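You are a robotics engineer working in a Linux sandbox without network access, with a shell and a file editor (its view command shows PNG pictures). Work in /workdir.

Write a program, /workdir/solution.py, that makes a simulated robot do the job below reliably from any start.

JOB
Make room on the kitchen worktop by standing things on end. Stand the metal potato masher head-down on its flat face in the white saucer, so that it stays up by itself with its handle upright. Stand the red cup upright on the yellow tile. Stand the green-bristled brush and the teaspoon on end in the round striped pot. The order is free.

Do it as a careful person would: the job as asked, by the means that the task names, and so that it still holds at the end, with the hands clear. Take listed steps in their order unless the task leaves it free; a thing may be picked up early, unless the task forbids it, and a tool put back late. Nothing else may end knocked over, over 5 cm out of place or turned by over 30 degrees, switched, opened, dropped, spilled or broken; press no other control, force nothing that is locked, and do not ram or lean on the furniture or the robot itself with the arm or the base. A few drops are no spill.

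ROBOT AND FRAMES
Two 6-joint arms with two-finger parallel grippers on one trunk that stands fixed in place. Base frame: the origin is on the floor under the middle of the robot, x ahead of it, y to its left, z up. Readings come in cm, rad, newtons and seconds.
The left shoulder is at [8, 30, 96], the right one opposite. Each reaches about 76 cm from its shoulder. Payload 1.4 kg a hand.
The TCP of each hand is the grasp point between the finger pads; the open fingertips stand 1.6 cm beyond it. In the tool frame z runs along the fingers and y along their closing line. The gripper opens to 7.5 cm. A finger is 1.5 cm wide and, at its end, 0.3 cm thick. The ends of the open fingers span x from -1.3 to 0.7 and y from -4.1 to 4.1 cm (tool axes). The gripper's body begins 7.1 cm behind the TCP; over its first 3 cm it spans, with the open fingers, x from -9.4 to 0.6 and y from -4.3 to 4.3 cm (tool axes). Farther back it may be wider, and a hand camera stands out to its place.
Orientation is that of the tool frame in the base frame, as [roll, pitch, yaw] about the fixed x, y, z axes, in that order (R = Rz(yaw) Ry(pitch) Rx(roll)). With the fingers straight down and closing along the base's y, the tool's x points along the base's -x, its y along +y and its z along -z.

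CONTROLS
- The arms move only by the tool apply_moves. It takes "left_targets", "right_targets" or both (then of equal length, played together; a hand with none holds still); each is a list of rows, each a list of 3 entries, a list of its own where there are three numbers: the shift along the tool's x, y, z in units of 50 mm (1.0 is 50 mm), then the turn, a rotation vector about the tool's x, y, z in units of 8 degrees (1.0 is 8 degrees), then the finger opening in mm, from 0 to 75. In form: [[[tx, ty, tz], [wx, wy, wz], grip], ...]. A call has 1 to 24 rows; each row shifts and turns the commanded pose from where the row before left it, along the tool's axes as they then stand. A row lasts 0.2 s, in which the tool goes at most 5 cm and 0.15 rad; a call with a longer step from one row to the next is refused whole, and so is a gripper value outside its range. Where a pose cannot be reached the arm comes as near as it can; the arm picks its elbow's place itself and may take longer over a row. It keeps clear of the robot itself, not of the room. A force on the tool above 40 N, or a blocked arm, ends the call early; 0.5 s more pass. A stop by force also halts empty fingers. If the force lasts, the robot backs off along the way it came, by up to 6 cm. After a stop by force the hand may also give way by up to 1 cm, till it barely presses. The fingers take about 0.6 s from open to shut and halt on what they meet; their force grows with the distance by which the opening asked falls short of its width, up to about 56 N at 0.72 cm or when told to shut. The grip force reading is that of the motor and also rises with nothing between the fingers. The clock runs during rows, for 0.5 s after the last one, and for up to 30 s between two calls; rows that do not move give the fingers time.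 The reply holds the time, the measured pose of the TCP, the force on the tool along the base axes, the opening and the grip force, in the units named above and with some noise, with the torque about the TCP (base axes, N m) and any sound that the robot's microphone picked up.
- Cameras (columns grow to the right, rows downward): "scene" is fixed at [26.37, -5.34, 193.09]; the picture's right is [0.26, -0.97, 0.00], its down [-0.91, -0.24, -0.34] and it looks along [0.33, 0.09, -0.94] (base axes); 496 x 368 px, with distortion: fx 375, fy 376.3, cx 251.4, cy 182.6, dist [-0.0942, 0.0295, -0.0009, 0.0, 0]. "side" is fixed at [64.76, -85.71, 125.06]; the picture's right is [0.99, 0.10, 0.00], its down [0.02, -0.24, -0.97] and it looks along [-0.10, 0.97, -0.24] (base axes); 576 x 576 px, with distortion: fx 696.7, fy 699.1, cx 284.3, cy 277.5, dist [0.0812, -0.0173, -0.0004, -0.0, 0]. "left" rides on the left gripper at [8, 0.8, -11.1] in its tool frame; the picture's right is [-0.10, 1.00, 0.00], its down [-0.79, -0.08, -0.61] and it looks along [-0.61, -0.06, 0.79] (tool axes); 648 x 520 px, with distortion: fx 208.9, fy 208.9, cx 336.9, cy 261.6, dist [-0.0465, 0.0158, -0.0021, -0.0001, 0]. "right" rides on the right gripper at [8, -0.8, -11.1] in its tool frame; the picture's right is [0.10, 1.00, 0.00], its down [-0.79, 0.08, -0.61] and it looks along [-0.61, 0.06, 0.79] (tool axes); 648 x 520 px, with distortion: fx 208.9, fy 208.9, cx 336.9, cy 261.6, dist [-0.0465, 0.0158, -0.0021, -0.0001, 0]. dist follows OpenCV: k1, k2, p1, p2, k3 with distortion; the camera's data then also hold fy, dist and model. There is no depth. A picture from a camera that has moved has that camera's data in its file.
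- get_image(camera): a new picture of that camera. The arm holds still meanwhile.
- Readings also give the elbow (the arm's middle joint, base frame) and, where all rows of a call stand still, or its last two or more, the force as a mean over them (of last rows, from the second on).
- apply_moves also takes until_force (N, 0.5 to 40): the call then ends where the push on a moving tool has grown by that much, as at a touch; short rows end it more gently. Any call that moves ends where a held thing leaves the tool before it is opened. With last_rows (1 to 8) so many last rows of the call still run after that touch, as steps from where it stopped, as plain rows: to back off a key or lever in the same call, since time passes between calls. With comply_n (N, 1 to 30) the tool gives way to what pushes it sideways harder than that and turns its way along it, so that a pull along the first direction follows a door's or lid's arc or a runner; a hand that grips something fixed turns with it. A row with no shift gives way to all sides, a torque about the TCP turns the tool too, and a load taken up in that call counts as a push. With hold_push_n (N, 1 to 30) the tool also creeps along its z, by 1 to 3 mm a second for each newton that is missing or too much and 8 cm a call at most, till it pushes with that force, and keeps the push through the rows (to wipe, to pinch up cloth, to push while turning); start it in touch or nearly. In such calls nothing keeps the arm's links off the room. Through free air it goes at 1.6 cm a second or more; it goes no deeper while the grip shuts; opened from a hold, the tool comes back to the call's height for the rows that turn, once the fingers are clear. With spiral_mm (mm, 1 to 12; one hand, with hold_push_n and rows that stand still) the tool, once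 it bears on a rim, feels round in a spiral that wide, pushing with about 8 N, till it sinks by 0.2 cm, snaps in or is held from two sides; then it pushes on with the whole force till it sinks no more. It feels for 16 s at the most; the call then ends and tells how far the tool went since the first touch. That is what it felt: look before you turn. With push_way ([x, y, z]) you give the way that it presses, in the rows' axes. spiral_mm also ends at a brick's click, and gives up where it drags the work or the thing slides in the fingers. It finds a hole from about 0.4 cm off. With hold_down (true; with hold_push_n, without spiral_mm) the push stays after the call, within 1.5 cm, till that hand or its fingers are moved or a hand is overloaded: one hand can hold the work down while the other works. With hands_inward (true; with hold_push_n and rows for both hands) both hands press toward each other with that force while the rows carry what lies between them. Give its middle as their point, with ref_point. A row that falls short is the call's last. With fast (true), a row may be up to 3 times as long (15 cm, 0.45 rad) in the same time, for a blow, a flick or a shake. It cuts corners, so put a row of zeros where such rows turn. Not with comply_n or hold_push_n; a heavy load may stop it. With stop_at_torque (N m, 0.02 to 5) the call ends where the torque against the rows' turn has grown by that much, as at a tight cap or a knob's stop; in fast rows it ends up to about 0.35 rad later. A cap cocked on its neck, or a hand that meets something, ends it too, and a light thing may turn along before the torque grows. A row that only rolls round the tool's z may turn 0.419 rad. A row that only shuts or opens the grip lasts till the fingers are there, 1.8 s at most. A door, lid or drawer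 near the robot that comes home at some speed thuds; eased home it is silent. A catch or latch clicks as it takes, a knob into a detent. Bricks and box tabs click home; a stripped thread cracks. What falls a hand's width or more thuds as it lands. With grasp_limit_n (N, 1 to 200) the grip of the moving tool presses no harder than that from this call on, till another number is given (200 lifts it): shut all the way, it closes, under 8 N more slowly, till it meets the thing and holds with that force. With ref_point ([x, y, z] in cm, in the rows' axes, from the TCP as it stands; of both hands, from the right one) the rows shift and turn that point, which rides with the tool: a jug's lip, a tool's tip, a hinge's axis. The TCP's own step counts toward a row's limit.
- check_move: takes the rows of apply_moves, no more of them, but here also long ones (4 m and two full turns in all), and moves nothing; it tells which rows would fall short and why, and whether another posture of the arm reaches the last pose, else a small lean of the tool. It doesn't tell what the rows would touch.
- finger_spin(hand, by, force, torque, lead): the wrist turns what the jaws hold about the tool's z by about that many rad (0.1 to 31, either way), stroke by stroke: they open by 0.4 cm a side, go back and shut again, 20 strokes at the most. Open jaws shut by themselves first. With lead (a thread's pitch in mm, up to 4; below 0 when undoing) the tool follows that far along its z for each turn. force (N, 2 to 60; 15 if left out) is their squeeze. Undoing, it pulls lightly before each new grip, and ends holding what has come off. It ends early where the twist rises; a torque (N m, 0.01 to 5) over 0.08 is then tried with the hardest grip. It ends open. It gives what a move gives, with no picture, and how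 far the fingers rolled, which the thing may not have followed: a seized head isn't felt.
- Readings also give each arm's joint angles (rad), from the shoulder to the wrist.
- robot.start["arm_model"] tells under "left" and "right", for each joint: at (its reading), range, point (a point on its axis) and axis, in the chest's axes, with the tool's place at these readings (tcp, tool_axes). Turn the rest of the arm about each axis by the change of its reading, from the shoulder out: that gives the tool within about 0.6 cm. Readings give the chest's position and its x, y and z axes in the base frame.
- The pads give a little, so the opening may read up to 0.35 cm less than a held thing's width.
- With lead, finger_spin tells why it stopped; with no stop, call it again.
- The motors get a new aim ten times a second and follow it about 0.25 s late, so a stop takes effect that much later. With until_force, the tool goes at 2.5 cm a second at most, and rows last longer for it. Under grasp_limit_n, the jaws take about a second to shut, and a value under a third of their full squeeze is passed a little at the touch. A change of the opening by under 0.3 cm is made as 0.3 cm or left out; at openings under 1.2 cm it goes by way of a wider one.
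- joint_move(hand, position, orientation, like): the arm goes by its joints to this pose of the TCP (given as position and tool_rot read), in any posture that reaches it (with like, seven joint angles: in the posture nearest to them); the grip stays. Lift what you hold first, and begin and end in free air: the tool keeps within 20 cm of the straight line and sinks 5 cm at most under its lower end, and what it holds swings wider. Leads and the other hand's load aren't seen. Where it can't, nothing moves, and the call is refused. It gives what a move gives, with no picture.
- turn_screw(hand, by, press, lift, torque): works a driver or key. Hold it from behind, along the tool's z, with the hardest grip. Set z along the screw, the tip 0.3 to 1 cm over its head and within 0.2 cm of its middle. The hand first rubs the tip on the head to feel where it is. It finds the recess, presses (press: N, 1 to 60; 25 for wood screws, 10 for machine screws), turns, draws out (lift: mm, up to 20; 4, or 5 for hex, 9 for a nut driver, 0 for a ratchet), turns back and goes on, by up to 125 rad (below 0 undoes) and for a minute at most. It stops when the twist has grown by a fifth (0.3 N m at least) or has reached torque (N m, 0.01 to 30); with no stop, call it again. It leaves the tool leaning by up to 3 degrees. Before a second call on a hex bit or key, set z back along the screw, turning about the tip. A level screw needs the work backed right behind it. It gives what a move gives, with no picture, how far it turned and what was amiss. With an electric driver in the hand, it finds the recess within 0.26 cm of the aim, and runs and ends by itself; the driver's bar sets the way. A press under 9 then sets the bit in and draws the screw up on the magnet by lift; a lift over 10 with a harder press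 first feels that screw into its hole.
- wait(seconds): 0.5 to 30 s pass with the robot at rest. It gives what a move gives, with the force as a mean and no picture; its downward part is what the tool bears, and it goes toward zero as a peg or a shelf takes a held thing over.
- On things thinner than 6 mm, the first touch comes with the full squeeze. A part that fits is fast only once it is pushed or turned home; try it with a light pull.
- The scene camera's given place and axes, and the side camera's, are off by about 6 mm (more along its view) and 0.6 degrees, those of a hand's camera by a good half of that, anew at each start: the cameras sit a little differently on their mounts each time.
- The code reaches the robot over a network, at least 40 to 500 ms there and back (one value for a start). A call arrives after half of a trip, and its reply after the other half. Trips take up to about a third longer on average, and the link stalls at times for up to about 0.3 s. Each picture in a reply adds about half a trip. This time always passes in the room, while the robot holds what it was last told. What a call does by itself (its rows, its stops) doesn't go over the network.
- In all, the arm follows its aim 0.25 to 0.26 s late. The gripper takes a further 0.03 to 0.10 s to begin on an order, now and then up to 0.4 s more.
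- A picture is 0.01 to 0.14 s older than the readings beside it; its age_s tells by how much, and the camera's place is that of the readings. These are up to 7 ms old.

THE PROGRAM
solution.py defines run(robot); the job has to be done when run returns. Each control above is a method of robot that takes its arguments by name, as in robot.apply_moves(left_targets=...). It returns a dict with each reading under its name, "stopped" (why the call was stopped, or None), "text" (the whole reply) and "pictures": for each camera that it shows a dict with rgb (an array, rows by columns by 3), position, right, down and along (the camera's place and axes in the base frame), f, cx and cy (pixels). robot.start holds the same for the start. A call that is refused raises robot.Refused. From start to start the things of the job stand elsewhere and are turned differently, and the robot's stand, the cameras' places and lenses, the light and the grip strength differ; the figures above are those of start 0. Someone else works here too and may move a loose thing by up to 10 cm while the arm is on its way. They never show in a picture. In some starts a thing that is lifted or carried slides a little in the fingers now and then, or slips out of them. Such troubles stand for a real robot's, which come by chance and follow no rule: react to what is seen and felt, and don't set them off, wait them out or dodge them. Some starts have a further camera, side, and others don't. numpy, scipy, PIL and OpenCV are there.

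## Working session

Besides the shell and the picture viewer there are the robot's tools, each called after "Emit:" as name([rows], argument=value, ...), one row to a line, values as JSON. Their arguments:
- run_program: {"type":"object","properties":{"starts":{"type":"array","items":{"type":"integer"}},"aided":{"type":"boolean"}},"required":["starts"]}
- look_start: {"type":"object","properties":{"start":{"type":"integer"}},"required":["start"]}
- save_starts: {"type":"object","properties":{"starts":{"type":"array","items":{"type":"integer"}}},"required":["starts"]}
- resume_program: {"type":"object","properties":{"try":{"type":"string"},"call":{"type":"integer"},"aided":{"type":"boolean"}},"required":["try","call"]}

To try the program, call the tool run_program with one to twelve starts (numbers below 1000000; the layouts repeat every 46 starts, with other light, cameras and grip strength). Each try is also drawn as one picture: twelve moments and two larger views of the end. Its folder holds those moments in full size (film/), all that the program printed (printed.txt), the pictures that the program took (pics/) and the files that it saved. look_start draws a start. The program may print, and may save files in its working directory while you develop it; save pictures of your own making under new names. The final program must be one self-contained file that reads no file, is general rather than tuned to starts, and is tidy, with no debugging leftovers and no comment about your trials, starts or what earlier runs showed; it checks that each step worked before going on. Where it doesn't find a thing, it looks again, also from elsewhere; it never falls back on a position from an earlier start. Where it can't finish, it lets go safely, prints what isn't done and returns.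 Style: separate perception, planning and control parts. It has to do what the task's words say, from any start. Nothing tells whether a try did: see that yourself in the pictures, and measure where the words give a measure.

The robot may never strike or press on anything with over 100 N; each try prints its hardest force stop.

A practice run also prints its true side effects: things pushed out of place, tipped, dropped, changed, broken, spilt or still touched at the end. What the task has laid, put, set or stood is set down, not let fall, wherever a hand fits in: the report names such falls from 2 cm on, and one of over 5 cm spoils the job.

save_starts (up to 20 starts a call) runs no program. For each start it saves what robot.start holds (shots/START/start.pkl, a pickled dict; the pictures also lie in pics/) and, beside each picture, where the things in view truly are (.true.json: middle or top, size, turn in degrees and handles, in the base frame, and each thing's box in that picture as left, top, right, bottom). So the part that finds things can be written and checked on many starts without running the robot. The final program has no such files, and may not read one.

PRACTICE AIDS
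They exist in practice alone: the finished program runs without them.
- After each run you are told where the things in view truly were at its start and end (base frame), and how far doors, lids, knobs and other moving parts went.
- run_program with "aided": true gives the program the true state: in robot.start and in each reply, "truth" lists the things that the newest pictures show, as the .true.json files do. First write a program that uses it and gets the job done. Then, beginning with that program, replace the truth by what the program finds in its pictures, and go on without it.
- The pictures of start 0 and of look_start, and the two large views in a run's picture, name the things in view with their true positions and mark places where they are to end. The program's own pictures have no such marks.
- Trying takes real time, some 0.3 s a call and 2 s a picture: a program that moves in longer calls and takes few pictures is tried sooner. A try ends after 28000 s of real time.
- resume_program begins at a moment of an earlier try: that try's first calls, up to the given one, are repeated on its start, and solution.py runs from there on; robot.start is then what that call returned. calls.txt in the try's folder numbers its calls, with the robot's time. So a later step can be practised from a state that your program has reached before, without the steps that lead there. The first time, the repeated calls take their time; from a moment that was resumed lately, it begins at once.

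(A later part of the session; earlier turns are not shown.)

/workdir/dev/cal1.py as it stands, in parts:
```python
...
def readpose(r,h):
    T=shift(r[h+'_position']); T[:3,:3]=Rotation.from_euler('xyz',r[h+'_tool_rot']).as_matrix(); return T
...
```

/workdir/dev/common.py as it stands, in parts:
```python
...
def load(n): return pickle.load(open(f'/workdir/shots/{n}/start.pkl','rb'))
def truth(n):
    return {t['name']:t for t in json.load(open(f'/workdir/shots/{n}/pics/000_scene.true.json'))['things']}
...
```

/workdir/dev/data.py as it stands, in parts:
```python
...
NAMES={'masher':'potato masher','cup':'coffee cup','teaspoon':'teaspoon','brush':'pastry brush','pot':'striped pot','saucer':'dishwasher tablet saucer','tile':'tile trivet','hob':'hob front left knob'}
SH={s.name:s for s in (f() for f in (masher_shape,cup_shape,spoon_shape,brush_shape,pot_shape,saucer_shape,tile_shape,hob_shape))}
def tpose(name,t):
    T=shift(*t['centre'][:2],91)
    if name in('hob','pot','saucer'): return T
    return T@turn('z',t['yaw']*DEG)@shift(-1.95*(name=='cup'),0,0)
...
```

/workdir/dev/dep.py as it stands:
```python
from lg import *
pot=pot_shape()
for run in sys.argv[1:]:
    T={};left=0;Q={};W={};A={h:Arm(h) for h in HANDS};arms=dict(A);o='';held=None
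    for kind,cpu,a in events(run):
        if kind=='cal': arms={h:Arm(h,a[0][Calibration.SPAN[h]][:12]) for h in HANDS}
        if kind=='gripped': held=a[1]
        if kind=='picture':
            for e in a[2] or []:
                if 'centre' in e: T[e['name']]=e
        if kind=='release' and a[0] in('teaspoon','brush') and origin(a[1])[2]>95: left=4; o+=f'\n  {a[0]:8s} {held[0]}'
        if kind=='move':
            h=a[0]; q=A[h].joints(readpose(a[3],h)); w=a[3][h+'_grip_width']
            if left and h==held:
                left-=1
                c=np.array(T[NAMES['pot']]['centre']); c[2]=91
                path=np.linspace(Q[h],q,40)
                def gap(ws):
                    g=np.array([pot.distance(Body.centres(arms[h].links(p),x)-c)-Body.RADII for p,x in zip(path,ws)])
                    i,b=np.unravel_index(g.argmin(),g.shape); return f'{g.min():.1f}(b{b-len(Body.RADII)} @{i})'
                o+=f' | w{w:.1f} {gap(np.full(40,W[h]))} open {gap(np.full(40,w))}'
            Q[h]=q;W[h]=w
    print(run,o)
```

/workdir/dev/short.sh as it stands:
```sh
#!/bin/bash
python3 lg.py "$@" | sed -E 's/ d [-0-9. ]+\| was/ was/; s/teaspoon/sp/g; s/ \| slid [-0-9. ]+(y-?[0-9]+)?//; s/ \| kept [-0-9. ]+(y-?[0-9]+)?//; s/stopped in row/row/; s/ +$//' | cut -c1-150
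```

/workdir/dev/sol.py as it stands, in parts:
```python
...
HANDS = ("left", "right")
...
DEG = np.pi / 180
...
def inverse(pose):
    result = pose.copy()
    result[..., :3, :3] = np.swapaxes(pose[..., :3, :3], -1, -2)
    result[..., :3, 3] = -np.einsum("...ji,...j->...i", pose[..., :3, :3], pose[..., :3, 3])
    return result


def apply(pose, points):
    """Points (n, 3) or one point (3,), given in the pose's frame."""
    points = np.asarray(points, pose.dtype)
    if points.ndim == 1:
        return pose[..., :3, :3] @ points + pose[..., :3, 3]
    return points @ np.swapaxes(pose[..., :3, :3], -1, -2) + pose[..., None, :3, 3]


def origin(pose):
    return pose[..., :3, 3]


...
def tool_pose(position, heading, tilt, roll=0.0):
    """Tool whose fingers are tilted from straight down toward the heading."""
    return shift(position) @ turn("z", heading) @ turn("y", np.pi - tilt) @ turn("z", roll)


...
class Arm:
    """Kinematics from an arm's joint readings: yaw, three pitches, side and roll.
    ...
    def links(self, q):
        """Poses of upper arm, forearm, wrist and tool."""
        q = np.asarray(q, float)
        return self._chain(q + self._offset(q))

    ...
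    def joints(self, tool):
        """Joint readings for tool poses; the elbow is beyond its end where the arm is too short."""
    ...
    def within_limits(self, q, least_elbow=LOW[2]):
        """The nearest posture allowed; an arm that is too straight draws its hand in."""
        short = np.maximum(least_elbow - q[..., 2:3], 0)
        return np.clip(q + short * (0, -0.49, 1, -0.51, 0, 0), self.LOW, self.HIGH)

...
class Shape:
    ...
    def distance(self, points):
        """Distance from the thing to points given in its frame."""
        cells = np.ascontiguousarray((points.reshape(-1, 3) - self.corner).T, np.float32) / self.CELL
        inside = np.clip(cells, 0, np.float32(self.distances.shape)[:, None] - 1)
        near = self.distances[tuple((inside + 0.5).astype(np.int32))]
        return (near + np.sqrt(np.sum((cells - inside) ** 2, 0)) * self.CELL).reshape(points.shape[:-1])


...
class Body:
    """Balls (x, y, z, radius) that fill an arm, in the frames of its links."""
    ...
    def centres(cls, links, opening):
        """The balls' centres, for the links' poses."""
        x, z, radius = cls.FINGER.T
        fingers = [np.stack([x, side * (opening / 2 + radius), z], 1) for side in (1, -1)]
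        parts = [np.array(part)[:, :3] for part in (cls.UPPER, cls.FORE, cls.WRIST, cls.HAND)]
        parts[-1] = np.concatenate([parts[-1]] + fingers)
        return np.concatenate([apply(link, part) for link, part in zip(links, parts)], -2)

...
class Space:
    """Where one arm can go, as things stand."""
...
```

```bash
cd /workdir/dev; export OMP_NUM_THREADS=1 OPENBLAS_NUM_THREADS=1; cat > unf.py <<'EOF'
from data import *
for n in range(46):
    st=load(n); t=truth(n); true={k:tpose(k,t[NAMES[k]]) for k in NAMES if NAMES[k] in t}
    o=[]
    for h in HANDS:
        A=Arm(h); q0=A.joints(readpose(st,h)); raised=A.within_limits(A.joints(tool_pose([29,30*A.side,100],0,0))); rest=A.joints(tool_pose([30, 47 * A.side, 113], 35 * DEG * A.side, 45 * DEG))
        Q=np.r_[np.linspace(q0,raised,20),np.linspace(raised,rest,20)]
        C=Body.centres(A.links(Q),7.5)
        best=(9,)
        for k,P in true.items():
            if k=='hob': continue
            g=SH[k].distance(apply(inverse(P),C.reshape(-1,3))).reshape(C.shape[:2])-Body.RADII
            i,b=np.unravel_index(g.argmin(),g.shape); best=min(best,(round(g.min(),1),k,i,b))
        for j,(lo,hi) in enumerate(Space.KITCHEN+origin(true['hob'])):
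            g=np.maximum(lo-C,C-hi).max(-1)-Body.RADII
            i,b=np.unravel_index(g.argmin(),g.shape); best=min(best,(round(g.min(),1),f'box{j}',i,b))
        if best[0]<1.5: o.append((h,*map(str,best)))
    if o: print(n,origin(true['hob']),o)
EOF
python3 unf.py
```

```text
0 [50.3 29.6 91. ] [('left', '0.6', 'box0', '1', '33'), ('right', '0.1', 'cup', '1', '22')]
1 [50.3 44.6 91. ] [('left', '0.6', 'box0', '1', '33'), ('right', '0.6', 'box0', '2', '44')]
2 [50.3 39.6 91. ] [('left', '0.6', 'box0', '2', '33'), ('right', '0.7', 'box0', '0', '35')]
3 [50.3 39.6 91. ] [('left', '0.6', 'box0', '1', '33'), ('right', '0.6', 'box0', '2', '44')]
4 [50.3 34.6 91. ] [('left', '0.7', 'box0', '1', '33'), ('right', '0.5', 'box0', '1', '33')]
5 [50.3 39.6 91. ] [('left', '0.6', 'box0', '1', '44'), ('right', '0.5', 'box0', '1', '44')]
6 [50.3 39.6 91. ] [('left', '0.6', 'box0', '1', '44'), ('right', '0.7', 'box0', '0', '46')]
7 [50.3 34.6 91. ] [('left', '0.6', 'box0', '2', '44'), ('right', '0.6', 'box0', '0', '35')]
8 [50.3 39.6 91. ] [('left', '0.6', 'box0', '1', '33'), ('right', '0.5', 'box0', '1', '44')]
9 [50.3 39.6 91. ] [('left', '0.5', 'box0', '1', '33'), ('right', '0.5', 'box0', '1', '44')]
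10 [50.3 39.6 91. ] [('left', '0.4', 'box0', '1', '33'), ('right', '0.5', 'box0', '1', '44')]
11 [50.3 39.6 91. ] [('left', '0.7', 'box0', '2', '44'), ('right', '0.7', 'box0', '2', '44')]
13 [50.3 39.6 91. ] [('left', '0.6', 'box0', '1', '33'), ('right', '0.8', 'box0', '0', '35')]
14 [50.3 39.6 91. ] [('left', '0.5', 'box0', '1', '33'), ('right', '0.6', 'box0', '2', '44')]
17 [50.3 39.6 91. ] [('left', '0.6', 'box0', '2', '44'), ('right', '0.6', 'box0', '2', '44')]
18 [50.3 39.6 91. ] [('left', '0.6', 'teaspoon', '0', '46'), ('right', '0.6', 'box0', '2', '33')]
19 [50.3 39.6 91. ] [('left', '0.5', 'box0', '1', '33'), ('right', '0.6', 'box0', '1', '44')]
22 [50.3 39.6 91. ] [('left', '0.3', 'box0', '1', '33'), ('right', '0.6', 'box0', '2', '44')]
23 [50.3 39.6 91. ] [('left', '0.6', 'box0', '2', '44'), ('right', '0.5', 'box0', '1', '44')]
24 [50.3 44.6 91. ] [('left', '0.6', 'box0', '1', '44'), ('right', '0.6', 'box0', '2', '33')]
25 [50.3 44.6 91. ] [('left', '0.1', 'teaspoon', '0', '46'), ('right', '0.6', 'box0', '0', '35')]
28 [50.3 34.6 91. ] [('left', '0.6', 'box0', '2', '44'), ('right', '0.5', 'box0', '1', '44')]
29 [50.3 39.6 91. ] [('left', '0.7', 'box0', '2', '44'), ('right', '0.5', 'box0', '1', '44')]
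30 [50.3 39.6 91. ] [('left', '0.4', 'box0', '1', '33'), ('right', '0.6', 'box0', '2', '33')]
31 [50.3 39.6 91. ] [('left', '0.6', 'box0', '1', '33'), ('right', '0.6', 'box0', '2', '44')]
33 [50.3 39.6 91. ] [('left', '0.4', 'box0', '1', '33'), ('right', '0.2', 'box0', '0', '44')]
36 [50.3 39.6 91. ] [('left', '0.6', 'box0', '2', '33'), ('right', '0.3', 'cup', '0', '21')]
38 [50.3 29.6 91. ] [('left', '0.7', 'box0', '1', '33'), ('right', '0.6', 'box0', '1', '44')]
39 [50.3 39.6 91. ] [('left', '0.5', 'box0', '1', '33'), ('right', '0.7', 'box0', '0', '35')]
41 [50.3 39.6 91. ] [('left', '0.4', 'teaspoon', '0', '48'), ('right', '0.5', 'box0', '1', '33')]
42 [50.3 39.6 91. ] [('left', '0.5', 'box0', '1', '33'), ('right', '0.3', 'box0', '0', '33')]
43 [50.3 39.6 91. ] [('left', '0.8', 'box0', '0', '35'), ('right', '0.7', 'box0', '0', '35')]
44 [50.3 29.6 91. ] [('left', '0.6', 'box0', '2', '33'), ('right', '0.6', 'box0', '2', '33')]
45 [50.3 39.6 91. ] [('left', '0.5', 'box0', '1', '33'), ('right', '0.5', 'box0', '1', '44')]
```

Emit:
run_program(starts=[303,306,307,308,310,311,312], aided=true)

```text
start 303: the program ran to its end; ended at 342 s after 216 calls; force stops 0; side effects: none; picture: runs/019_start303/film.png
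truly, at the start (base frame, cm): potato masher middle [57.0, 7.2, 104.5], turned 0.0 degrees; dishwasher tablet saucer middle [70.0, 28.0, 91.8], turned -90.0 degrees; coffee cup middle [53.9, -17.5, 94.0], turned 159.0 degrees; tile trivet middle [58.2, -3.7, 91.6], turned 72.0 degrees; pastry brush middle [52.8, 27.1, 91.6], turned -123.0 degrees; striped pot middle [42.8, 3.4, 96.9], turned -90.0 degrees; teaspoon middle [36.2, 25.8, 91.7], turned 74.0 degrees; hob front left knob middle [45.3, 44.6, 93.0], turned to 0.0 degrees (shut 0.0, open 160.0); dishwasher power button middle [33.0, 18.9, 77.1], slid to -0.0 (shut 0.0, open 0.2); kettle middle [13.7, -72.8, 102.4], turned 60.0 degrees; kettle switch middle [23.2, -75.6, 94.8], turned to 0.0 degrees (shut 0.0, open 14.0); dishwasher program dial middle [32.1, 12.9, 77.7], turned to 0.0 degrees (shut 0.0, open 240.0); oven temperature dial middle [29.5, 52.1, 80.6], turned to 0.0 degrees (shut 0.0, open 260.0); hob back left knob middle [57.3, 44.6, 93.0], turned to 0.0 degrees (shut 0.0, open 160.0); kettle base middle [12.1, -75.6, 92.1], turned 60.0 degrees; dishwasher start button middle [33.0, -15.1, 77.1], slid to -0.0 (shut 0.0, open 0.2)
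truly, at the end (base frame, cm): potato masher middle [70.1, 27.8, 105.0], turned -4.0 degrees; dishwasher tablet saucer middle [70.0, 28.0, 91.8], turned -90.0 degrees; coffee cup middle [57.0, -3.7, 95.2], turned -177.0 degrees; tile trivet middle [58.2, -3.7, 91.6], turned 72.0 degrees; pastry brush middle [42.0, 5.7, 101.6], turned 120.0 degrees; striped pot middle [42.8, 3.4, 96.9], turned -90.0 degrees; teaspoon middle [43.8, 2.0, 98.2], turned 114.0 degrees; hob front left knob middle [45.3, 44.6, 93.0], turned to 0.0 degrees (shut 0.0, open 160.0); kettle lid middle [12.2, -75.2, 112.5], turned to -0.0 degrees (shut 0.0, open 82.0); oven temperature dial middle [29.5, 52.1, 80.6], turned to 0.0 degrees (shut 0.0, open 260.0); kettle middle [13.7, -72.8, 102.4], turned 60.0 degrees; kettle switch middle [23.2, -75.6, 94.8], turned to 0.0 degrees (shut 0.0, open 14.0); hob back left knob middle [57.3, 44.6, 93.0], turned to 0.0 degrees (shut 0.0, open 160.0); kettle base middle [12.1, -75.6, 92.1], turned 60.0 degrees
truly, parts that move: hob front left knob turns from 0 (shut) to 160 (open) degrees: 0 at the start, 0 to 0 on the way, 0 at the end; dishwasher power button slides from 0 (shut) to 2 (open) mm: -0 at the start, -0 to -0 on the way, -0 at the end; kettle switch turns from 0 (shut) to 14 (open) degrees: 0 at the start, 0 to 0 on the way, 0 at the end; dishwasher program dial turns from 0 (shut) to 240 (open) degrees: 0 at the start, 0 to 0 on the way, 0 at the end; oven temperature dial turns from 0 (shut) to 260 (open) degrees: 0 at the start, 0 to 0 on the way, 0 at the end; hob back left knob turns from 0 (shut) to 160 (open) degrees: 0 at the start, 0 to 0 on the way, 0 at the end; dishwasher start button slides from 0 (shut) to 2 (open) mm: -0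 at the start, -0 to -0 on the way, -0 at the end; hob back right knob turns from 0 (shut) to 160 (open) degrees: 0 at the start, 0 to 0 on the way, 0 at the end
Setback: the cup is not where it was.
All four things stand in their places.
cpu 22 MB 288 wall 624

start 306: the program ran to its end; ended at 348 s after 203 calls; force stops 0; side effects: none; picture: runs/019_start306/film.png
truly, at the start (base frame, cm): potato masher middle [62.0, 2.2, 104.5], turned 0.0 degrees; dishwasher tablet saucer middle [75.0, 23.0, 91.8], turned -90.0 degrees; coffee cup middle [56.6, -28.4, 94.0], turned 173.0 degrees; tile trivet middle [68.9, -7.9, 91.6], turned 59.0 degrees; pastry brush middle [51.0, 17.0, 91.6], turned -90.0 degrees; striped pot middle [47.8, -1.6, 96.9], turned -90.0 degrees; teaspoon middle [42.9, 13.9, 91.7], turned 71.0 degrees; dishwasher start button middle [38.0, -20.1, 77.1], slid to -0.0 (shut 0.0, open 0.2); oven temperature dial middle [34.5, 47.1, 80.6], turned to 0.0 degrees (shut 0.0, open 260.0); dishwasher power button middle [38.0, 13.9, 77.1], slid to -0.0 (shut 0.0, open 0.2); hob front left knob middle [50.3, 39.6, 93.0], turned to 0.0 degrees (shut 0.0, open 160.0); dishwasher program dial middle [37.1, 7.9, 77.7], turned to 0.0 degrees (shut 0.0, open 240.0); hob back left knob middle [62.3, 39.6, 93.0], turned to 0.0 degrees (shut 0.0, open 160.0); hob back right knob middle [74.3, 39.6, 93.0], turned to 0.0 degrees (shut 0.0, open 160.0)
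truly, at the end (base frame, cm): potato masher middle [75.0, 22.7, 105.0], turned -5.0 degrees; dishwasher tablet saucer middle [75.0, 23.0, 91.8], turned -90.0 degrees; coffee cup middle [67.7, -7.7, 95.2], turned 168.0 degrees; tile trivet middle [68.9, -7.9, 91.6], turned 59.0 degrees; pastry brush middle [47.4, -2.3, 101.7], turned -4.0 degrees; striped pot middle [47.8, -1.6, 96.9], turned -90.0 degrees; teaspoon middle [49.3, -2.7, 98.2], turned 83.0 degrees; hob front left knob middle [50.3, 39.6, 93.0], turned to 0.0 degrees (shut 0.0, open 160.0); oven temperature dial middle [34.5, 47.1, 80.6], turned to 0.0 degrees (shut 0.0, open 260.0); kettle lid middle [17.2, -80.2, 112.5], turned to -0.0 degrees (shut 0.0, open 82.0); kettle middle [18.7, -77.8, 102.4], turned 60.0 degrees; kettle switch middle [28.2, -80.6, 94.8], turned to 0.0 degrees (shut 0.0, open 14.0); hob back left knob middle [62.3, 39.6, 93.0], turned to 0.0 degrees (shut 0.0, open 160.0); kettle base middle [17.1, -80.6, 92.1], turned 60.0 degrees
truly, parts that move: dishwasher start button slides from 0 (shut) to 2 (open) mm: -0 at the start, -0 to -0 on the way, -0 at the end; oven temperature dial turns from 0 (shut) to 260 (open) degrees: 0 at the start, 0 to 0 on the way, 0 at the end; dishwasher power button slides from 0 (shut) to 2 (open) mm: -0 at the start, -0 to -0 on the way, -0 at the end; hob front left knob turns from 0 (shut) to 160 (open) degrees: 0 at the start, 0 to 0 on the way, 0 at the end; dishwasher program dial turns from 0 (shut) to 240 (open) degrees: 0 at the start, 0 to 0 on the way, 0 at the end; hob back left knob turns from 0 (shut) to 160 (open) degrees: 0 at the start, 0 to 0 on the way, 0 at the end; hob back right knob turns from 0 (shut) to 160 (open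) degrees: 0 at the start, 0 to 0 on the way, 0 at the end; kettle lid turns from 0 (shut) to 82 (open) degrees: -0 at the start, -0 to -0 on the way, -0 at the end
Setback: the teaspoon is not where it was.
All four things stand in their places.
cpu 26 MB 290 wall 624

start 307: the program ran to its end; ended at 388 s after 214 calls; force stops 0; side effects: none; picture: runs/019_start307/film.png
truly, at the start (base frame, cm): potato masher middle [62.0, 2.2, 104.5], turned 0.0 degrees; dishwasher tablet saucer middle [75.0, 23.0, 91.8], turned -90.0 degrees; coffee cup middle [59.2, -26.4, 94.0], turned -10.0 degrees; tile trivet middle [65.0, -15.0, 91.6], turned -9.0 degrees; pastry brush middle [54.2, 15.3, 91.6], turned 24.0 degrees; striped pot middle [47.8, -1.6, 96.9], turned -90.0 degrees; teaspoon middle [38.3, 15.5, 91.7], turned -78.0 degrees; dishwasher start button middle [38.0, -20.1, 77.1], slid to -0.0 (shut 0.0, open 0.2); oven temperature dial middle [34.5, 47.1, 80.6], turned to 0.0 degrees (shut 0.0, open 260.0); dishwasher power button middle [38.0, 13.9, 77.1], slid to -0.0 (shut 0.0, open 0.2); hob front left knob middle [50.3, 39.6, 93.0], turned to 0.0 degrees (shut 0.0, open 160.0); dishwasher program dial middle [37.1, 7.9, 77.7], turned to 0.0 degrees (shut 0.0, open 240.0); hob back left knob middle [62.3, 39.6, 93.0], turned to 0.0 degrees (shut 0.0, open 160.0); hob back right knob middle [74.3, 39.6, 93.0], turned to 0.0 degrees (shut 0.0, open 160.0)
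truly, at the end (base frame, cm): potato masher middle [74.8, 22.8, 105.0], turned -3.0 degrees; dishwasher tablet saucer middle [75.0, 23.0, 91.8], turned -90.0 degrees; coffee cup middle [67.1, -14.7, 95.2], turned 8.0 degrees; tile trivet middle [65.0, -15.0, 91.6], turned -9.0 degrees; pastry brush middle [47.1, -3.0, 101.4], turned 112.0 degrees; striped pot middle [47.4, -1.0, 96.9], turned -91.0 degrees; teaspoon middle [48.9, 0.5, 98.3], turned -75.0 degrees; hob front left knob middle [50.3, 39.6, 93.0], turned to 0.0 degrees (shut 0.0, open 160.0); oven temperature dial middle [34.5, 47.1, 80.6], turned to 0.0 degrees (shut 0.0, open 260.0); kettle lid middle [17.2, -80.2, 112.5], turned to -0.0 degrees (shut 0.0, open 82.0); kettle middle [18.7, -77.8, 102.4], turned 60.0 degrees; kettle switch middle [28.2, -80.6, 94.8], turned to 0.0 degrees (shut 0.0, open 14.0); hob back left knob middle [62.3, 39.6, 93.0], turned to 0.0 degrees (shut 0.0, open 160.0); kettle base middle [17.1, -80.6, 92.1], turned 60.0 degrees
truly, parts that move: dishwasher start button slides from 0 (shut) to 2 (open) mm: -0 at the start, -0 to -0 on the way, -0 at the end; oven temperature dial turns from 0 (shut) to 260 (open) degrees: 0 at the start, 0 to 0 on the way, 0 at the end; dishwasher power button slides from 0 (shut) to 2 (open) mm: -0 at the start, -0 to -0 on the way, -0 at the end; hob front left knob turns from 0 (shut) to 160 (open) degrees: 0 at the start, 0 to 0 on the way, 0 at the end; dishwasher program dial turns from 0 (shut) to 240 (open) degrees: 0 at the start, 0 to 0 on the way, 0 at the end; hob back left knob turns from 0 (shut) to 160 (open) degrees: 0 at the start, 0 to 0 on the way, 0 at the end; hob back right knob turns from 0 (shut) to 160 (open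) degrees: 0 at the start, 0 to 0 on the way, 0 at the end; kettle lid turns from 0 (shut) to 82 (open) degrees: -0 at the start, -0 to -0 on the way, -0 at the end
Setback: the left arm was stopped: stopped in row 6 (left hand): the held thing left the tool; the commanded pose is now the measured one.
All four things stand in their places.
cpu 25 MB 270 wall 651

start 308: the program ran to its end; ended at 336 s after 197 calls; force stops 0; side effects: none; picture: runs/019_start308/film.png
truly, at the start (base frame, cm): potato masher middle [57.0, 7.2, 104.5], turned 0.0 degrees; dishwasher tablet saucer middle [70.0, 28.0, 91.8], turned -90.0 degrees; coffee cup middle [52.5, -17.9, 94.0], turned 89.0 degrees; tile trivet middle [56.0, -2.8, 91.6], turned -178.0 degrees; pastry brush middle [46.0, 22.0, 91.6], turned -90.0 degrees; striped pot middle [42.8, 3.4, 96.9], turned -90.0 degrees; teaspoon middle [39.2, 27.6, 91.7], turned 70.0 degrees; hob front left knob middle [45.3, 44.6, 93.0], turned to 0.0 degrees (shut 0.0, open 160.0); dishwasher power button middle [33.0, 18.9, 77.1], slid to -0.0 (shut 0.0, open 0.2); kettle middle [13.7, -72.8, 102.4], turned 60.0 degrees; kettle switch middle [23.2, -75.6, 94.8], turned to 0.0 degrees (shut 0.0, open 14.0); dishwasher program dial middle [32.1, 12.9, 77.7], turned to 0.0 degrees (shut 0.0, open 240.0); oven temperature dial middle [29.5, 52.1, 80.6], turned to 0.0 degrees (shut 0.0, open 260.0); hob back left knob middle [57.3, 44.6, 93.0], turned to 0.0 degrees (shut 0.0, open 160.0); kettle lid middle [12.2, -75.2, 112.5], turned to -0.0 degrees (shut 0.0, open 82.0); kettle base middle [12.1, -75.6, 92.1], turned 60.0 degrees
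truly, at the end (base frame, cm): potato masher middle [70.0, 27.8, 105.0], turned -4.0 degrees; dishwasher tablet saucer middle [70.0, 28.0, 91.8], turned -90.0 degrees; coffee cup middle [56.4, -0.5, 95.2], turned 89.0 degrees; tile trivet middle [56.0, -2.8, 91.6], turned -178.0 degrees; pastry brush middle [44.1, 2.4, 100.8], turned -42.0 degrees; striped pot middle [42.8, 3.4, 96.9], turned -90.0 degrees; teaspoon middle [43.0, 1.8, 98.2], turned 56.0 degrees; hob front left knob middle [45.3, 44.6, 93.0], turned to 0.0 degrees (shut 0.0, open 160.0); oven temperature dial middle [29.5, 52.1, 80.6], turned to 0.0 degrees (shut 0.0, open 260.0); kettle lid middle [12.2, -75.2, 112.5], turned to -0.0 degrees (shut 0.0, open 82.0); kettle middle [13.7, -72.8, 102.4], turned 60.0 degrees; kettle switch middle [23.2, -75.6, 94.8], turned to 0.0 degrees (shut 0.0, open 14.0); hob back left knob middle [57.3, 44.6, 93.0], turned to 0.0 degrees (shut 0.0, open 160.0); kettle base middle [12.1, -75.6, 92.1], turned 60.0 degrees
truly, parts that move: hob front left knob turns from 0 (shut) to 160 (open) degrees: 0 at the start, 0 to 0 on the way, 0 at the end; dishwasher power button slides from 0 (shut) to 2 (open) mm: -0 at the start, -0 to -0 on the way, -0 at the end; kettle switch turns from 0 (shut) to 14 (open) degrees: 0 at the start, 0 to 0 on the way, 0 at the end; dishwasher program dial turns from 0 (shut) to 240 (open) degrees: 0 at the start, 0 to 0 on the way, 0 at the end; oven temperature dial turns from 0 (shut) to 260 (open) degrees: 0 at the start, 0 to 0 on the way, 0 at the end; hob back left knob turns from 0 (shut) to 160 (open) degrees: 0 at the start, 0 to 0 on the way, 0 at the end; kettle lid turns from 0 (shut) to 82 (open) degrees: -0 at the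 start, -0 to -0 on the way, -0 at the end; dishwasher start button slides from 0 (shut) to 2 (open) mm: -0 at the start, -0 to -0 on the way, -0 at the end
Setback: the cup is not where it was.
All four things stand in their places.
cpu 22 MB 284 wall 600

start 310: the program ran to its end; ended at 391 s after 205 calls; force stops 0; side effects: none; picture: runs/019_start310/film.png
truly, at the start (base frame, cm): potato masher middle [57.0, -2.8, 104.5], turned 0.0 degrees; dishwasher tablet saucer middle [70.0, 18.0, 91.8], turned -90.0 degrees; coffee cup middle [40.5, -30.7, 94.0], turned -80.0 degrees; tile trivet middle [65.0, -13.9, 91.6], turned 96.0 degrees; pastry brush middle [53.5, 19.0, 91.6], turned 103.0 degrees; striped pot middle [42.8, -6.6, 96.9], turned -90.0 degrees; teaspoon middle [33.8, 19.6, 91.7], turned 98.0 degrees; hob front left knob middle [45.3, 34.6, 93.0], turned to 0.0 degrees (shut 0.0, open 160.0); oven temperature dial middle [29.5, 42.1, 80.6], turned to 0.0 degrees (shut 0.0, open 260.0); hob back left knob middle [57.3, 34.6, 93.0], turned to 0.0 degrees (shut 0.0, open 160.0); dishwasher power button middle [33.0, 8.9, 77.1], slid to -0.0 (shut 0.0, open 0.2); dishwasher start button middle [33.0, -25.1, 77.1], slid to -0.0 (shut 0.0, open 0.2); dishwasher program dial middle [32.1, 2.9, 77.7], turned to 0.0 degrees (shut 0.0, open 240.0); kettle middle [13.7, -82.8, 102.4], turned 60.0 degrees; kettle switch middle [23.2, -85.6, 94.8], turned to 0.0 degrees (shut 0.0, open 14.0); hob back right knob middle [69.3, 34.6, 93.0], turned to 0.0 degrees (shut 0.0, open 160.0)
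truly, at the end (base frame, cm): potato masher middle [69.9, 17.9, 105.0], turned 4.0 degrees; dishwasher tablet saucer middle [70.0, 18.0, 91.8], turned -90.0 degrees; coffee cup middle [67.1, -14.5, 95.2], turned -33.0 degrees; tile trivet middle [65.0, -13.9, 91.6], turned 96.0 degrees; pastry brush middle [41.7, -8.2, 101.6], turned -88.0 degrees; striped pot middle [42.8, -6.6, 96.9], turned -90.0 degrees; teaspoon middle [44.6, -6.0, 98.3], turned -167.0 degrees; hob front left knob middle [45.3, 34.6, 93.0], turned to 0.0 degrees (shut 0.0, open 160.0); oven temperature dial middle [29.5, 42.1, 80.6], turned to 0.0 degrees (shut 0.0, open 260.0); hob back left knob middle [57.3, 34.6, 93.0], turned to 0.0 degrees (shut 0.0, open 160.0); kettle lid middle [12.2, -85.2, 112.5], turned to -0.0 degrees (shut 0.0, open 82.0); kettle middle [13.7, -82.8, 102.4], turned 60.0 degrees; kettle switch middle [23.2, -85.6, 94.8], turned to 0.0 degrees (shut 0.0, open 14.0)
truly, parts that move: hob front left knob turns from 0 (shut) to 160 (open) degrees: 0 at the start, 0 to 0 on the way, 0 at the end; oven temperature dial turns from 0 (shut) to 260 (open) degrees: 0 at the start, 0 to 0 on the way, 0 at the end; hob back left knob turns from 0 (shut) to 160 (open) degrees: 0 at the start, 0 to 0 on the way, 0 at the end; dishwasher power button slides from 0 (shut) to 2 (open) mm: -0 at the start, -0 to -0 on the way, -0 at the end; dishwasher start button slides from 0 (shut) to 2 (open) mm: -0 at the start, -0 to -0 on the way, -0 at the end; dishwasher program dial turns from 0 (shut) to 240 (open) degrees: 0 at the start, 0 to 0 on the way, 0 at the end; kettle switch turns from 0 (shut) to 14 (open) degrees: 0 at the start, 0 to 0 on the way, 0 at the end; hob back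 right knob turns from 0 (shut) to 160 (open) degrees: 0 at the start, 0 to 0 on the way, 0 at the end
All four things stand in their places.
cpu 21 MB 287 wall 644

start 311: the program ran to its end; ended at 436 s after 266 calls; force stops 0; side effects: none; picture: runs/019_start311/film.png
truly, at the start (base frame, cm): potato masher middle [57.0, -2.8, 104.5], turned 0.0 degrees; dishwasher tablet saucer middle [70.0, 18.0, 91.8], turned -90.0 degrees; coffee cup middle [39.1, -28.2, 94.0], turned -67.0 degrees; tile trivet middle [63.6, -13.6, 91.6], turned -38.0 degrees; pastry brush middle [53.8, 13.8, 91.6], turned -51.0 degrees; striped pot middle [42.8, -6.6, 96.9], turned -90.0 degrees; teaspoon middle [36.1, 23.6, 91.7], turned 142.0 degrees; hob front left knob middle [45.3, 34.6, 93.0], turned to 0.0 degrees (shut 0.0, open 160.0); oven temperature dial middle [29.5, 42.1, 80.6], turned to 0.0 degrees (shut 0.0, open 260.0); hob back left knob middle [57.3, 34.6, 93.0], turned to 0.0 degrees (shut 0.0, open 160.0); dishwasher power button middle [33.0, 8.9, 77.1], slid to -0.0 (shut 0.0, open 0.2); dishwasher start button middle [33.0, -25.1, 77.1], slid to -0.0 (shut 0.0, open 0.2); dishwasher program dial middle [32.1, 2.9, 77.7], turned to 0.0 degrees (shut 0.0, open 240.0); kettle middle [13.7, -82.8, 102.4], turned 60.0 degrees; hob back right knob middle [69.3, 34.6, 93.0], turned to 0.0 degrees (shut 0.0, open 160.0); kettle switch middle [23.2, -85.6, 94.8], turned to 0.0 degrees (shut 0.0, open 14.0)
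truly, at the end (base frame, cm): potato masher middle [70.1, 17.6, 105.0], turned 5.0 degrees; dishwasher tablet saucer middle [70.0, 18.0, 91.8], turned -90.0 degrees; coffee cup middle [66.1, -14.0, 95.2], turned -26.0 degrees; tile trivet middle [63.6, -13.6, 91.6], turned -38.0 degrees; pastry brush middle [42.2, -7.2, 101.7], turned -4.0 degrees; striped pot middle [42.8, -6.6, 96.9], turned -90.0 degrees; teaspoon middle [44.5, -6.3, 98.2], turned -126.0 degrees; hob front left knob middle [45.3, 34.6, 93.0], turned to 0.0 degrees (shut 0.0, open 160.0); oven temperature dial middle [29.5, 42.1, 80.6], turned to 0.0 degrees (shut 0.0, open 260.0); hob back left knob middle [57.3, 34.6, 93.0], turned to 0.0 degrees (shut 0.0, open 160.0); kettle middle [13.7, -82.8, 102.4], turned 60.0 degrees; kettle switch middle [23.2, -85.6, 94.8], turned to 0.0 degrees (shut 0.0, open 14.0); kettle lid middle [12.2, -85.2, 112.5], turned to -0.0 degrees (shut 0.0, open 82.0)
truly, parts that move: hob front left knob turns from 0 (shut) to 160 (open) degrees: 0 at the start, 0 to 0 on the way, 0 at the end; oven temperature dial turns from 0 (shut) to 260 (open) degrees: 0 at the start, 0 to 0 on the way, 0 at the end; hob back left knob turns from 0 (shut) to 160 (open) degrees: 0 at the start, 0 to 0 on the way, 0 at the end; dishwasher power button slides from 0 (shut) to 2 (open) mm: -0 at the start, -0 to -0 on the way, -0 at the end; dishwasher start button slides from 0 (shut) to 2 (open) mm: -0 at the start, -0 to -0 on the way, -0 at the end; dishwasher program dial turns from 0 (shut) to 240 (open) degrees: 0 at the start, 0 to 0 on the way, 0 at the end; hob back right knob turns from 0 (shut) to 160 (open) degrees: 0 at the start, 0 to 0 on the way, 0 at the end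; kettle switch turns from 0 (shut) to 14 (open) degrees: 0 at the start, 0 to 0 on the way, 0 at the end
Setback: the right arm was stopped: a pose is out of reach.
Setback: the left arm was stopped: stopped in row 6 (left hand): the held thing left the tool; the commanded pose is now the measured one.
Setback: the left arm was stopped: stopped in row 4 (left hand): the held thing left the tool; the commanded pose is now the measured one.
Setback: the left arm was stopped: stopped in row 8 (left hand): the held thing left the tool; the commanded pose is now the measured one.
All four things stand in their places.
cpu 28 MB 298 wall 727

start 312: the program ran to its end; ended at 316 s after 191 calls; force stops 0; side effects: none; picture: runs/019_start312/film.png
truly, at the start (base frame, cm): potato masher middle [62.0, 2.2, 104.5], turned 0.0 degrees; dishwasher tablet saucer middle [75.0, 23.0, 91.8], turned -90.0 degrees; coffee cup middle [44.8, -23.8, 94.0], turned -164.0 degrees; tile trivet middle [66.8, -9.2, 91.6], turned -8.0 degrees; pastry brush middle [52.3, 19.5, 91.6], turned -147.0 degrees; striped pot middle [47.8, -1.6, 96.9], turned -90.0 degrees; teaspoon middle [39.2, 21.2, 91.7], turned -86.0 degrees; dishwasher start button middle [38.0, -20.1, 77.1], slid to -0.0 (shut 0.0, open 0.2); oven temperature dial middle [34.5, 47.1, 80.6], turned to 0.0 degrees (shut 0.0, open 260.0); dishwasher power button middle [38.0, 13.9, 77.1], slid to -0.0 (shut 0.0, open 0.2); hob front left knob middle [50.3, 39.6, 93.0], turned to 0.0 degrees (shut 0.0, open 160.0); dishwasher program dial middle [37.1, 7.9, 77.7], turned to 0.0 degrees (shut 0.0, open 240.0); hob back left knob middle [62.3, 39.6, 93.0], turned to 0.0 degrees (shut 0.0,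 open 160.0); hob back right knob middle [74.3, 39.6, 93.0], turned to 0.0 degrees (shut 0.0, open 160.0)
truly, at the end (base frame, cm): potato masher middle [74.8, 23.0, 105.0], turned -4.0 degrees; dishwasher tablet saucer middle [75.0, 23.0, 91.8], turned -90.0 degrees; coffee cup middle [65.1, -9.9, 95.2], turned -160.0 degrees; tile trivet middle [66.8, -9.2, 91.6], turned -8.0 degrees; pastry brush middle [45.9, -1.1, 101.7], turned -155.0 degrees; striped pot middle [47.8, -1.6, 96.9], turned -90.0 degrees; teaspoon middle [49.6, -1.4, 98.3], turned -175.0 degrees; hob front left knob middle [50.3, 39.6, 93.0], turned to 0.0 degrees (shut 0.0, open 160.0); oven temperature dial middle [34.5, 47.1, 80.6], turned to 0.0 degrees (shut 0.0, open 260.0); kettle lid middle [17.2, -80.2, 112.5], turned to -0.0 degrees (shut 0.0, open 82.0); kettle middle [18.7, -77.8, 102.4], turned 60.0 degrees; kettle switch middle [28.2, -80.6, 94.8], turned to 0.0 degrees (shut 0.0, open 14.0); hob back left knob middle [62.3, 39.6, 93.0], turned to 0.0 degrees (shut 0.0, open 160.0); kettle base middle [17.1, -80.6, 92.1], turned 60.0 degrees
truly, parts that move: dishwasher start button slides from 0 (shut) to 2 (open) mm: -0 at the start, -0 to -0 on the way, -0 at the end; oven temperature dial turns from 0 (shut) to 260 (open) degrees: 0 at the start, 0 to 0 on the way, 0 at the end; dishwasher power button slides from 0 (shut) to 2 (open) mm: -0 at the start, -0 to -0 on the way, -0 at the end; hob front left knob turns from 0 (shut) to 160 (open) degrees: 0 at the start, 0 to 0 on the way, 0 at the end; dishwasher program dial turns from 0 (shut) to 240 (open) degrees: 0 at the start, 0 to 0 on the way, 0 at the end; hob back left knob turns from 0 (shut) to 160 (open)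 degrees: 0 at the start, 0 to 0 on the way, 0 at the end; hob back right knob turns from 0 (shut) to 160 (open) degrees: 0 at the start, 0 to 0 on the way, 0 at the end; kettle lid turns from 0 (shut) to 82 (open) degrees: -0 at the start, -0 to -0 on the way, -0 at the end
All four things stand in their places.
cpu 20 MB 284 wall 543
```

```bash
cd /workdir/dev; export OMP_NUM_THREADS=1 OPENBLAS_NUM_THREADS=1; bash short.sh 019_start311 c; echo; bash short.sh 019_start307 c; python3 dep.py $(ls ../runs | grep -E '^019') | cut -c1-170
```

```text
83 PLAN masher left cost 1.9 berth tcp 0.0 0.0 15.5 z -0.87 0.50 0.00
97 GRIPPED masher w0.43 err 0.2 0.0 -0.2 y151
113 pic16 right masher->65.9 17.8 110.6 y4
115 pic17 right masher->69.4 18.0 111.6 y4
122 pic20 right masher->69.8 17.7 106.8 y4
130 pic22 left masher->70.1 17.6 105.0 y5
130 LEAN 0.7 -0.6 foot 70.0 17.6 91.5
130 RELEASE masher at 70.5 18.0 91.9
135 PLAN cup right cost 0.4 berth tcp -0.1 -0.1 3.9 z 0.54 0.54 -0.64
160 GRIPPED cup w6.23 err 0.6 -0.1 -0.3 y-1
168 pic30 right ee cup->63.5 -14.7 95.4 y-28
172 RELEASE cup at 66.2 -12.5 94.5
173 SETBACK ('the right arm was stopped: a pose is out of reach',)
182 pic32 scene ee cup->66.1 -14.0 95.2 y-26
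182 PLAN sp left cost 3.5 berth tcp -5.4 -0.0 1.6 z -0.09 0.00 -1.00
198 GRIPPED sp w0.81 err 0.2 -0.0 0.2 y-1
200 SETBACK ('the left arm was stopped: row 6 (left hand): the held thing left the tool; the commanded pose is now the measured one',)
200 RELEASE sp at 36.2 23.8 93.5
212 PLAN sp left cost 3.5 berth tcp -5.4 -0.0 1.6 z -0.09 0.00 -1.00
229 GRIPPED sp w0.81 err 0.4 -0.6 0.2 y-2
236 SETBACK ('the left arm was stopped: row 4 (left hand): the held thing left the tool; the commanded pose is now the measured one',)
236 RELEASE sp at 36.7 23.4 98.0
240 pic42 left aspoon->37.9 22.0 91.7 y135
248 PLAN sp left cost 3.7 berth tcp -5.4 -0.0 1.6 z -0.09 0.00 -1.00
265 GRIPPED sp w0.78 err -0.1 -0.4 0.2 y1
286 pic48 right aspoon->40.7 -4.5 112.2 y134
288 pic49 right aspoon->43.6 -7.4 111.6 y135
294 pic52 right aspoon->44.2 -7.9 106.8 y117
301 SINK 0.1
301 RELEASE sp at 44.3 -7.2 98.8
305 pic54 left aspoon->44.5 -6.3 98.2 y-133
305 PLAN brush left cost 5.8 layby tcp 1.8 0.0 1.5 z 0.42 0.00 -0.91
329 GRIPPED brush w2.32 err 0.4 -0.4 0.3 y-0
337 SETBACK ('the left arm was stopped: row 8 (left hand): the held thing left the tool; the commanded pose is now the measured one',)
337 RELEASE brush at 48.2 14.2 95.0
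341 pic60 left  brush->49.3 14.0 91.6 y-74
357 PLAN brush left cost 3.9 berth tcp -3.4 0.1 1.5 z 0.34 -0.06 -0.94
374 GRIPPED brush w1.57 err -0.4 -0.7 0.4 y-10
405 pic67 right  brush->38.2 -7.0 116.5 y-29
408 pic68 right  brush->41.4 -7.3 115.3 y-49
413 pic71 right  brush->41.9 -6.7 109.5 y8
418 SINK 0.1
418 RELEASE brush at 42.7 -7.1 102.1
422 pic73 left  brush->42.2 -7.2 101.7 y-4

90 PLAN masher left cost 1.8 berth tcp 0.0 0.0 17.0 z -0.86 0.50 0.09
107 GRIPPED masher w0.43 err 0.2 -0.2 -0.3 y149
124 pic16 right masher->70.3 23.0 109.9 y-3
127 pic17 right masher->73.9 22.6 111.8 y-3
134 pic20 right masher->74.7 22.8 106.6 y-3
142 pic22 left masher->74.8 22.8 105.0 y-3
142 LEAN 0.5 -0.8 foot 75.0 23.0 91.3
142 RELEASE masher at 75.5 22.8 92.5
147 PLAN cup right cost 0.4 berth tcp 0.1 0.0 3.9 z -0.74 -0.20 -0.64
172 GRIPPED cup w6.24 err -3.1 0.9 -0.1 y167
179 pic30 right ee cup->66.2 -15.0 98.4 y9
187 RELEASE cup at 65.8 -15.1 92.2
191 pic32 right ee cup->67.1 -14.7 95.2 y8
191 PLAN sp left cost 2.3 berth tcp -6.0 0.0 1.5 z 0.34 -0.00 -0.94
213 GRIPPED sp w0.82 err 0.7 -1.2 0.8 y0
235 pic38 right aspoon->44.6 -1.7 112.3 y20
238 pic39 right aspoon->47.9 -1.5 110.6 y32
248 pic42 right aspoon->48.4 -1.3 106.4 y7
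255 SINK 0.0
255 RELEASE sp at 49.4 -1.3 98.7
260 pic44 left aspoon->49.8 -1.4 98.3 y171
260 PLAN brush left cost 6.3 berth tcp -7.1 0.1 1.7 z 0.10 -0.05 -0.99
286 GRIPPED brush w1.68 err -0.4 1.1 0.3 y10
289 SETBACK ('the left arm was stopped: row 6 (left hand): the held thing left the tool; the commanded pose is now the measured one',)
289 RELEASE brush at 53.9 16.3 93.3
294 pic50 left  brush->53.4 16.2 91.6 y34
309 PLAN brush left cost 5.7 berth tcp -7.2 0.1 1.7 z 0.17 -0.07 -0.98
330 GRIPPED brush w1.68 err 0.2 0.2 0.3 y-1
350 pic57 right  brush->46.7 2.9 116.9 y-22
353 pic58 right  brush->46.9 -0.6 115.4 y-31
359 pic61 right  brush->46.9 -1.1 110.1 y-8
365 SINK 4.2
373 SINK 0.4
373 RELEASE brush at 47.2 -1.5 102.6
377 pic63 left  brush->47.1 -3.0 101.4 y112 ed pot->47.4 -1.0 96.9 y-91 aspoon->48.9 0.5 98.3 y-75
019_start303 
  teaspoon l | w2.8 1.2(b-22 @22) open 1.1(b-22 @0) | w2.8 1.1(b-22 @0) open 1.1(b-22 @0) | w7.5 3.8(b-11 @0) open 4.3(b-11 @0) | w7.5 3.4(b-11 @31) open 3.4(b-11 @31)
  brush    l | w5.5 1.8(b-22 @33) open 1.8(b-22 @31) | w5.5 1.8(b-22 @0) open 1.8(b-22 @0) | w7.5 5.6(b-11 @0) open 5.8(b-11 @0)
019_start306 
  teaspoon l | w2.8 0.8(b-22 @0) open 0.6(b-22 @35) | w2.8 0.6(b-22 @0) open 0.6(b-22 @0) | w7.5 2.9(b-22 @8) open 3.7(b-22 @12) | w7.5 4.8(b-11 @4) open 4.8(b-11 @4)
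  brush    l | w3.5 2.2(b-11 @0) open 2.0(b-11 @0) | w3.5 2.5(b-21 @0) open 2.5(b-21 @0) | w7.5 5.7(b-22 @0) open 6.1(b-22 @0) | w7.5 16.7(b-11 @3) open 16.7(b-11 @3)
019_start307 
  teaspoon l | w2.8 1.6(b-17 @20) open 1.0(b-22 @9) | w2.8 1.0(b-22 @0) open 1.0(b-22 @0) | w7.5 3.3(b-11 @0) open 4.0(b-11 @0) | w7.5 5.0(b-18 @39) open 5.0(b-18 @39)
  brush    l | w3.7 4.8(b-21 @39) open 4.5(b-21 @39) | w3.7 4.5(b-21 @0) open 4.5(b-21 @0) | w7.5 6.6(b-22 @0) open 7.0(b-22 @0)
019_start308 
  teaspoon l | w2.8 1.2(b-22 @39) open 0.9(b-11 @38) | w2.8 0.9(b-11 @0) open 0.9(b-11 @0) | w7.5 3.6(b-11 @0) open 3.9(b-11 @0) | w7.5 4.3(b-11 @17) open 4.3(b-11 @17)
  brush    l | w5.6 1.7(b-6 @0) open 1.8(b-19 @0) | w5.6 2.1(b-19 @0) open 2.1(b-19 @0) | w7.5 4.1(b-22 @0) open 4.6(b-22 @0) | w7.5 16.4(b-10 @0) open 16.4(b-10 @0)
019_start310 
  teaspoon l | w2.9 0.4(b-4 @0) open 0.3(b-17 @0) | w2.9 0.3(b-17 @0) open 0.3(b-17 @0) | w7.5 1.2(b-11 @0) open 2.1(b-11 @0) | w7.5 5.5(b-10 @10) open 5.5(b-10 @10)
  brush    l | w5.6 1.9(b-22 @0) open 1.7(b-21 @0) | w5.6 1.8(b-22 @0) open 1.8(b-22 @0) | w7.5 4.9(b-22 @0) open 5.4(b-22 @0) | w7.5 20.3(b-11 @4) open 20.3(b-11 @4)
019_start311 
  teaspoon l | w2.7 15.1(b-29 @39) open 14.9(b-1 @39) | w2.7 14.9(b-1 @0) open 14.9(b-1 @0) | w7.5 17.4(b-1 @0) open 15.6(b-1 @0) | w7.5 25.0(b-11 @0) open 25.0(b-11 @0)
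  teaspoon l | w2.7 0.1(b-4 @39) open 0.3(b-4 @0) | w2.7 0.3(b-6 @1) open 0.3(b-6 @1) | w7.5 1.3(b-11 @0) open 2.3(b-11 @1) | w7.5 3.6(b-6 @34) open 3.6(b-6 @34)
  brush    l | w3.6 1.6(b-10 @32) open 1.4(b-10 @33) | w3.6 1.4(b-10 @0) open 1.4(b-10 @0) | w7.5 4.7(b-22 @0) open 5.2(b-22 @0) | w7.5 15.2(b-11 @3) open 15.2(b-11 @3)
019_start312 
  teaspoon l | w2.9 1.6(b-22 @23) open 1.1(b-22 @12) | w2.9 1.1(b-22 @0) open 1.1(b-22 @0) | w7.5 3.9(b-11 @0) open 4.5(b-22 @0) | w7.5 2.8(b-11 @10) open 2.8(b-11 @10)
  brush    l | w5.5 4.1(b-11 @9) open 4.0(b-22 @28) | w5.5 4.0(b-22 @0) open 4.0(b-22 @0) | w7.5 8.1(b-11 @0) open 8.5(b-11 @0) | w7.5 15.4(b-22 @0) open 15.4(b-22 @0)
```

```bash
cd /workdir/dev; export OMP_NUM_THREADS=1 OPENBLAS_NUM_THREADS=1; bash short.sh 019_start307 sfp 0 195 | grep -E 'cup|pic' | head -70; bash short.sh 019_start311 m 165 182; grep -n -i "out of reach" -B2 -A3 ../runs/019_start311/calls.txt | cut -c1-400 | head -20
```

```text
9 pic0 scene
9 pic1 left
14 pic2 left
21 pic3 left
26 pic4 left
30 pic5 left
41 pic6 left
49 pic7 right
53 pic8 right
63 pic9 right
72 pic10 right
77 pic11 right
86 pic12 right
90 search cup err -3.3 1.0 0.0 y167 q 3.70 0.28
98 pic13 left
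98 pic14 scene
98 follow cup err -3.7 1.7 0.0 y154 q 0.85 0.11
102 pic15 left
124 pic16 right masher->70.3 23.0 109.9 y-3
127 pic17 right masher->73.9 22.6 111.8 y-3
127 pic18 left
127 pic19 scene
134 pic20 right masher->74.7 22.8 106.6 y-3
134 pic21 left
142 pic22 left masher->74.8 22.8 105.0 y-3
142 pic23 right
147 pic24 left
147 pic25 right
147 pic26 scene
147 PLAN cup right cost 0.4 berth tcp 0.1 0.0 3.9 z -0.74 -0.20 -0.64
160 pic27 right
160 pic28 scene
160 follow cup err -3.4 0.9 0.0 y174 q 0.80 0.36
160 follow cup err -3.2 0.9 0.0 y167 q 0.00 0.00
164 pic29 right
164 follow cup err -3.3 0.7 0.0 y173 q 0.79 0.35
164 follow cup err -3.2 0.9 0.0 y167 q 0.00 0.00
172 GRIPPED cup w6.24 err -3.1 0.9 -0.1 y167
179 pic30 right ee cup->66.2 -15.0 98.4 y9
179 pic31 scene
187 RELEASE cup at 65.8 -15.1 92.2
191 pic32 right ee cup->67.1 -14.7 95.2 y8
191 pic33 left
191 pic34 scene
191 follow cup err -3.4 -0.3 0.0 y176 q 0.80 0.35
191 follow cup err -3.4 -0.3 0.0 y176 q 0.00 0.00
168 #93 r 63.5 -13.5 98.4 lag 0.6 0.1 0.7 0.2 -1.5 -0.1 g0/6.29 F-9 -3 -4
170 #96 r 63.7 -13.3 98.7 lag 0.5 0.2 0.8 -0.2 -1.8 -0.4 g0/6.29 F-3 -2 -2
172 #97 r 65.7 -12.7 98.2 lag -1.3 -0.5 -3.4 -0.5 5.9 0.2 g0/6.29 F5 2 6
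172 RELEASE cup at 66.2 -12.5 94.5
173 #98 r 65.8 -12.7 98.3 lag -1.4 -0.5 -3.6 -0.5 6.2 0.3 g75/6.58 F2 2 1
173 SETBACK ('the right arm was stopped: a pose is out of reach',)
175 #99 r 51.9 -17.0 98.6 lag 1.3 0.4 4.0 -0.0 -1.4 -0.3 g75/7.48 F5 3 1
178 #100 r 18.3 -38.8 109.7 lag 1.1 0.5 3.6 -0.1 0.0 0.7 g75/7.48 F1 1 -0
180 #101 r 30.5 -46.1 107.8 lag 1.7 0.3 3.7 -0.2 -0.7 0.3 g75/7.48 F-4 0 -5
182 #102 r 30.3 -45.7 108.1 lag 1.1 0.3 3.6 -0.4 -0.9 0.1 g75/7.48 F1 1 -4
182 PLAN sp left cost 3.5 berth tcp -5.4 -0.0 1.6 z -0.09 0.00 -1.00
```

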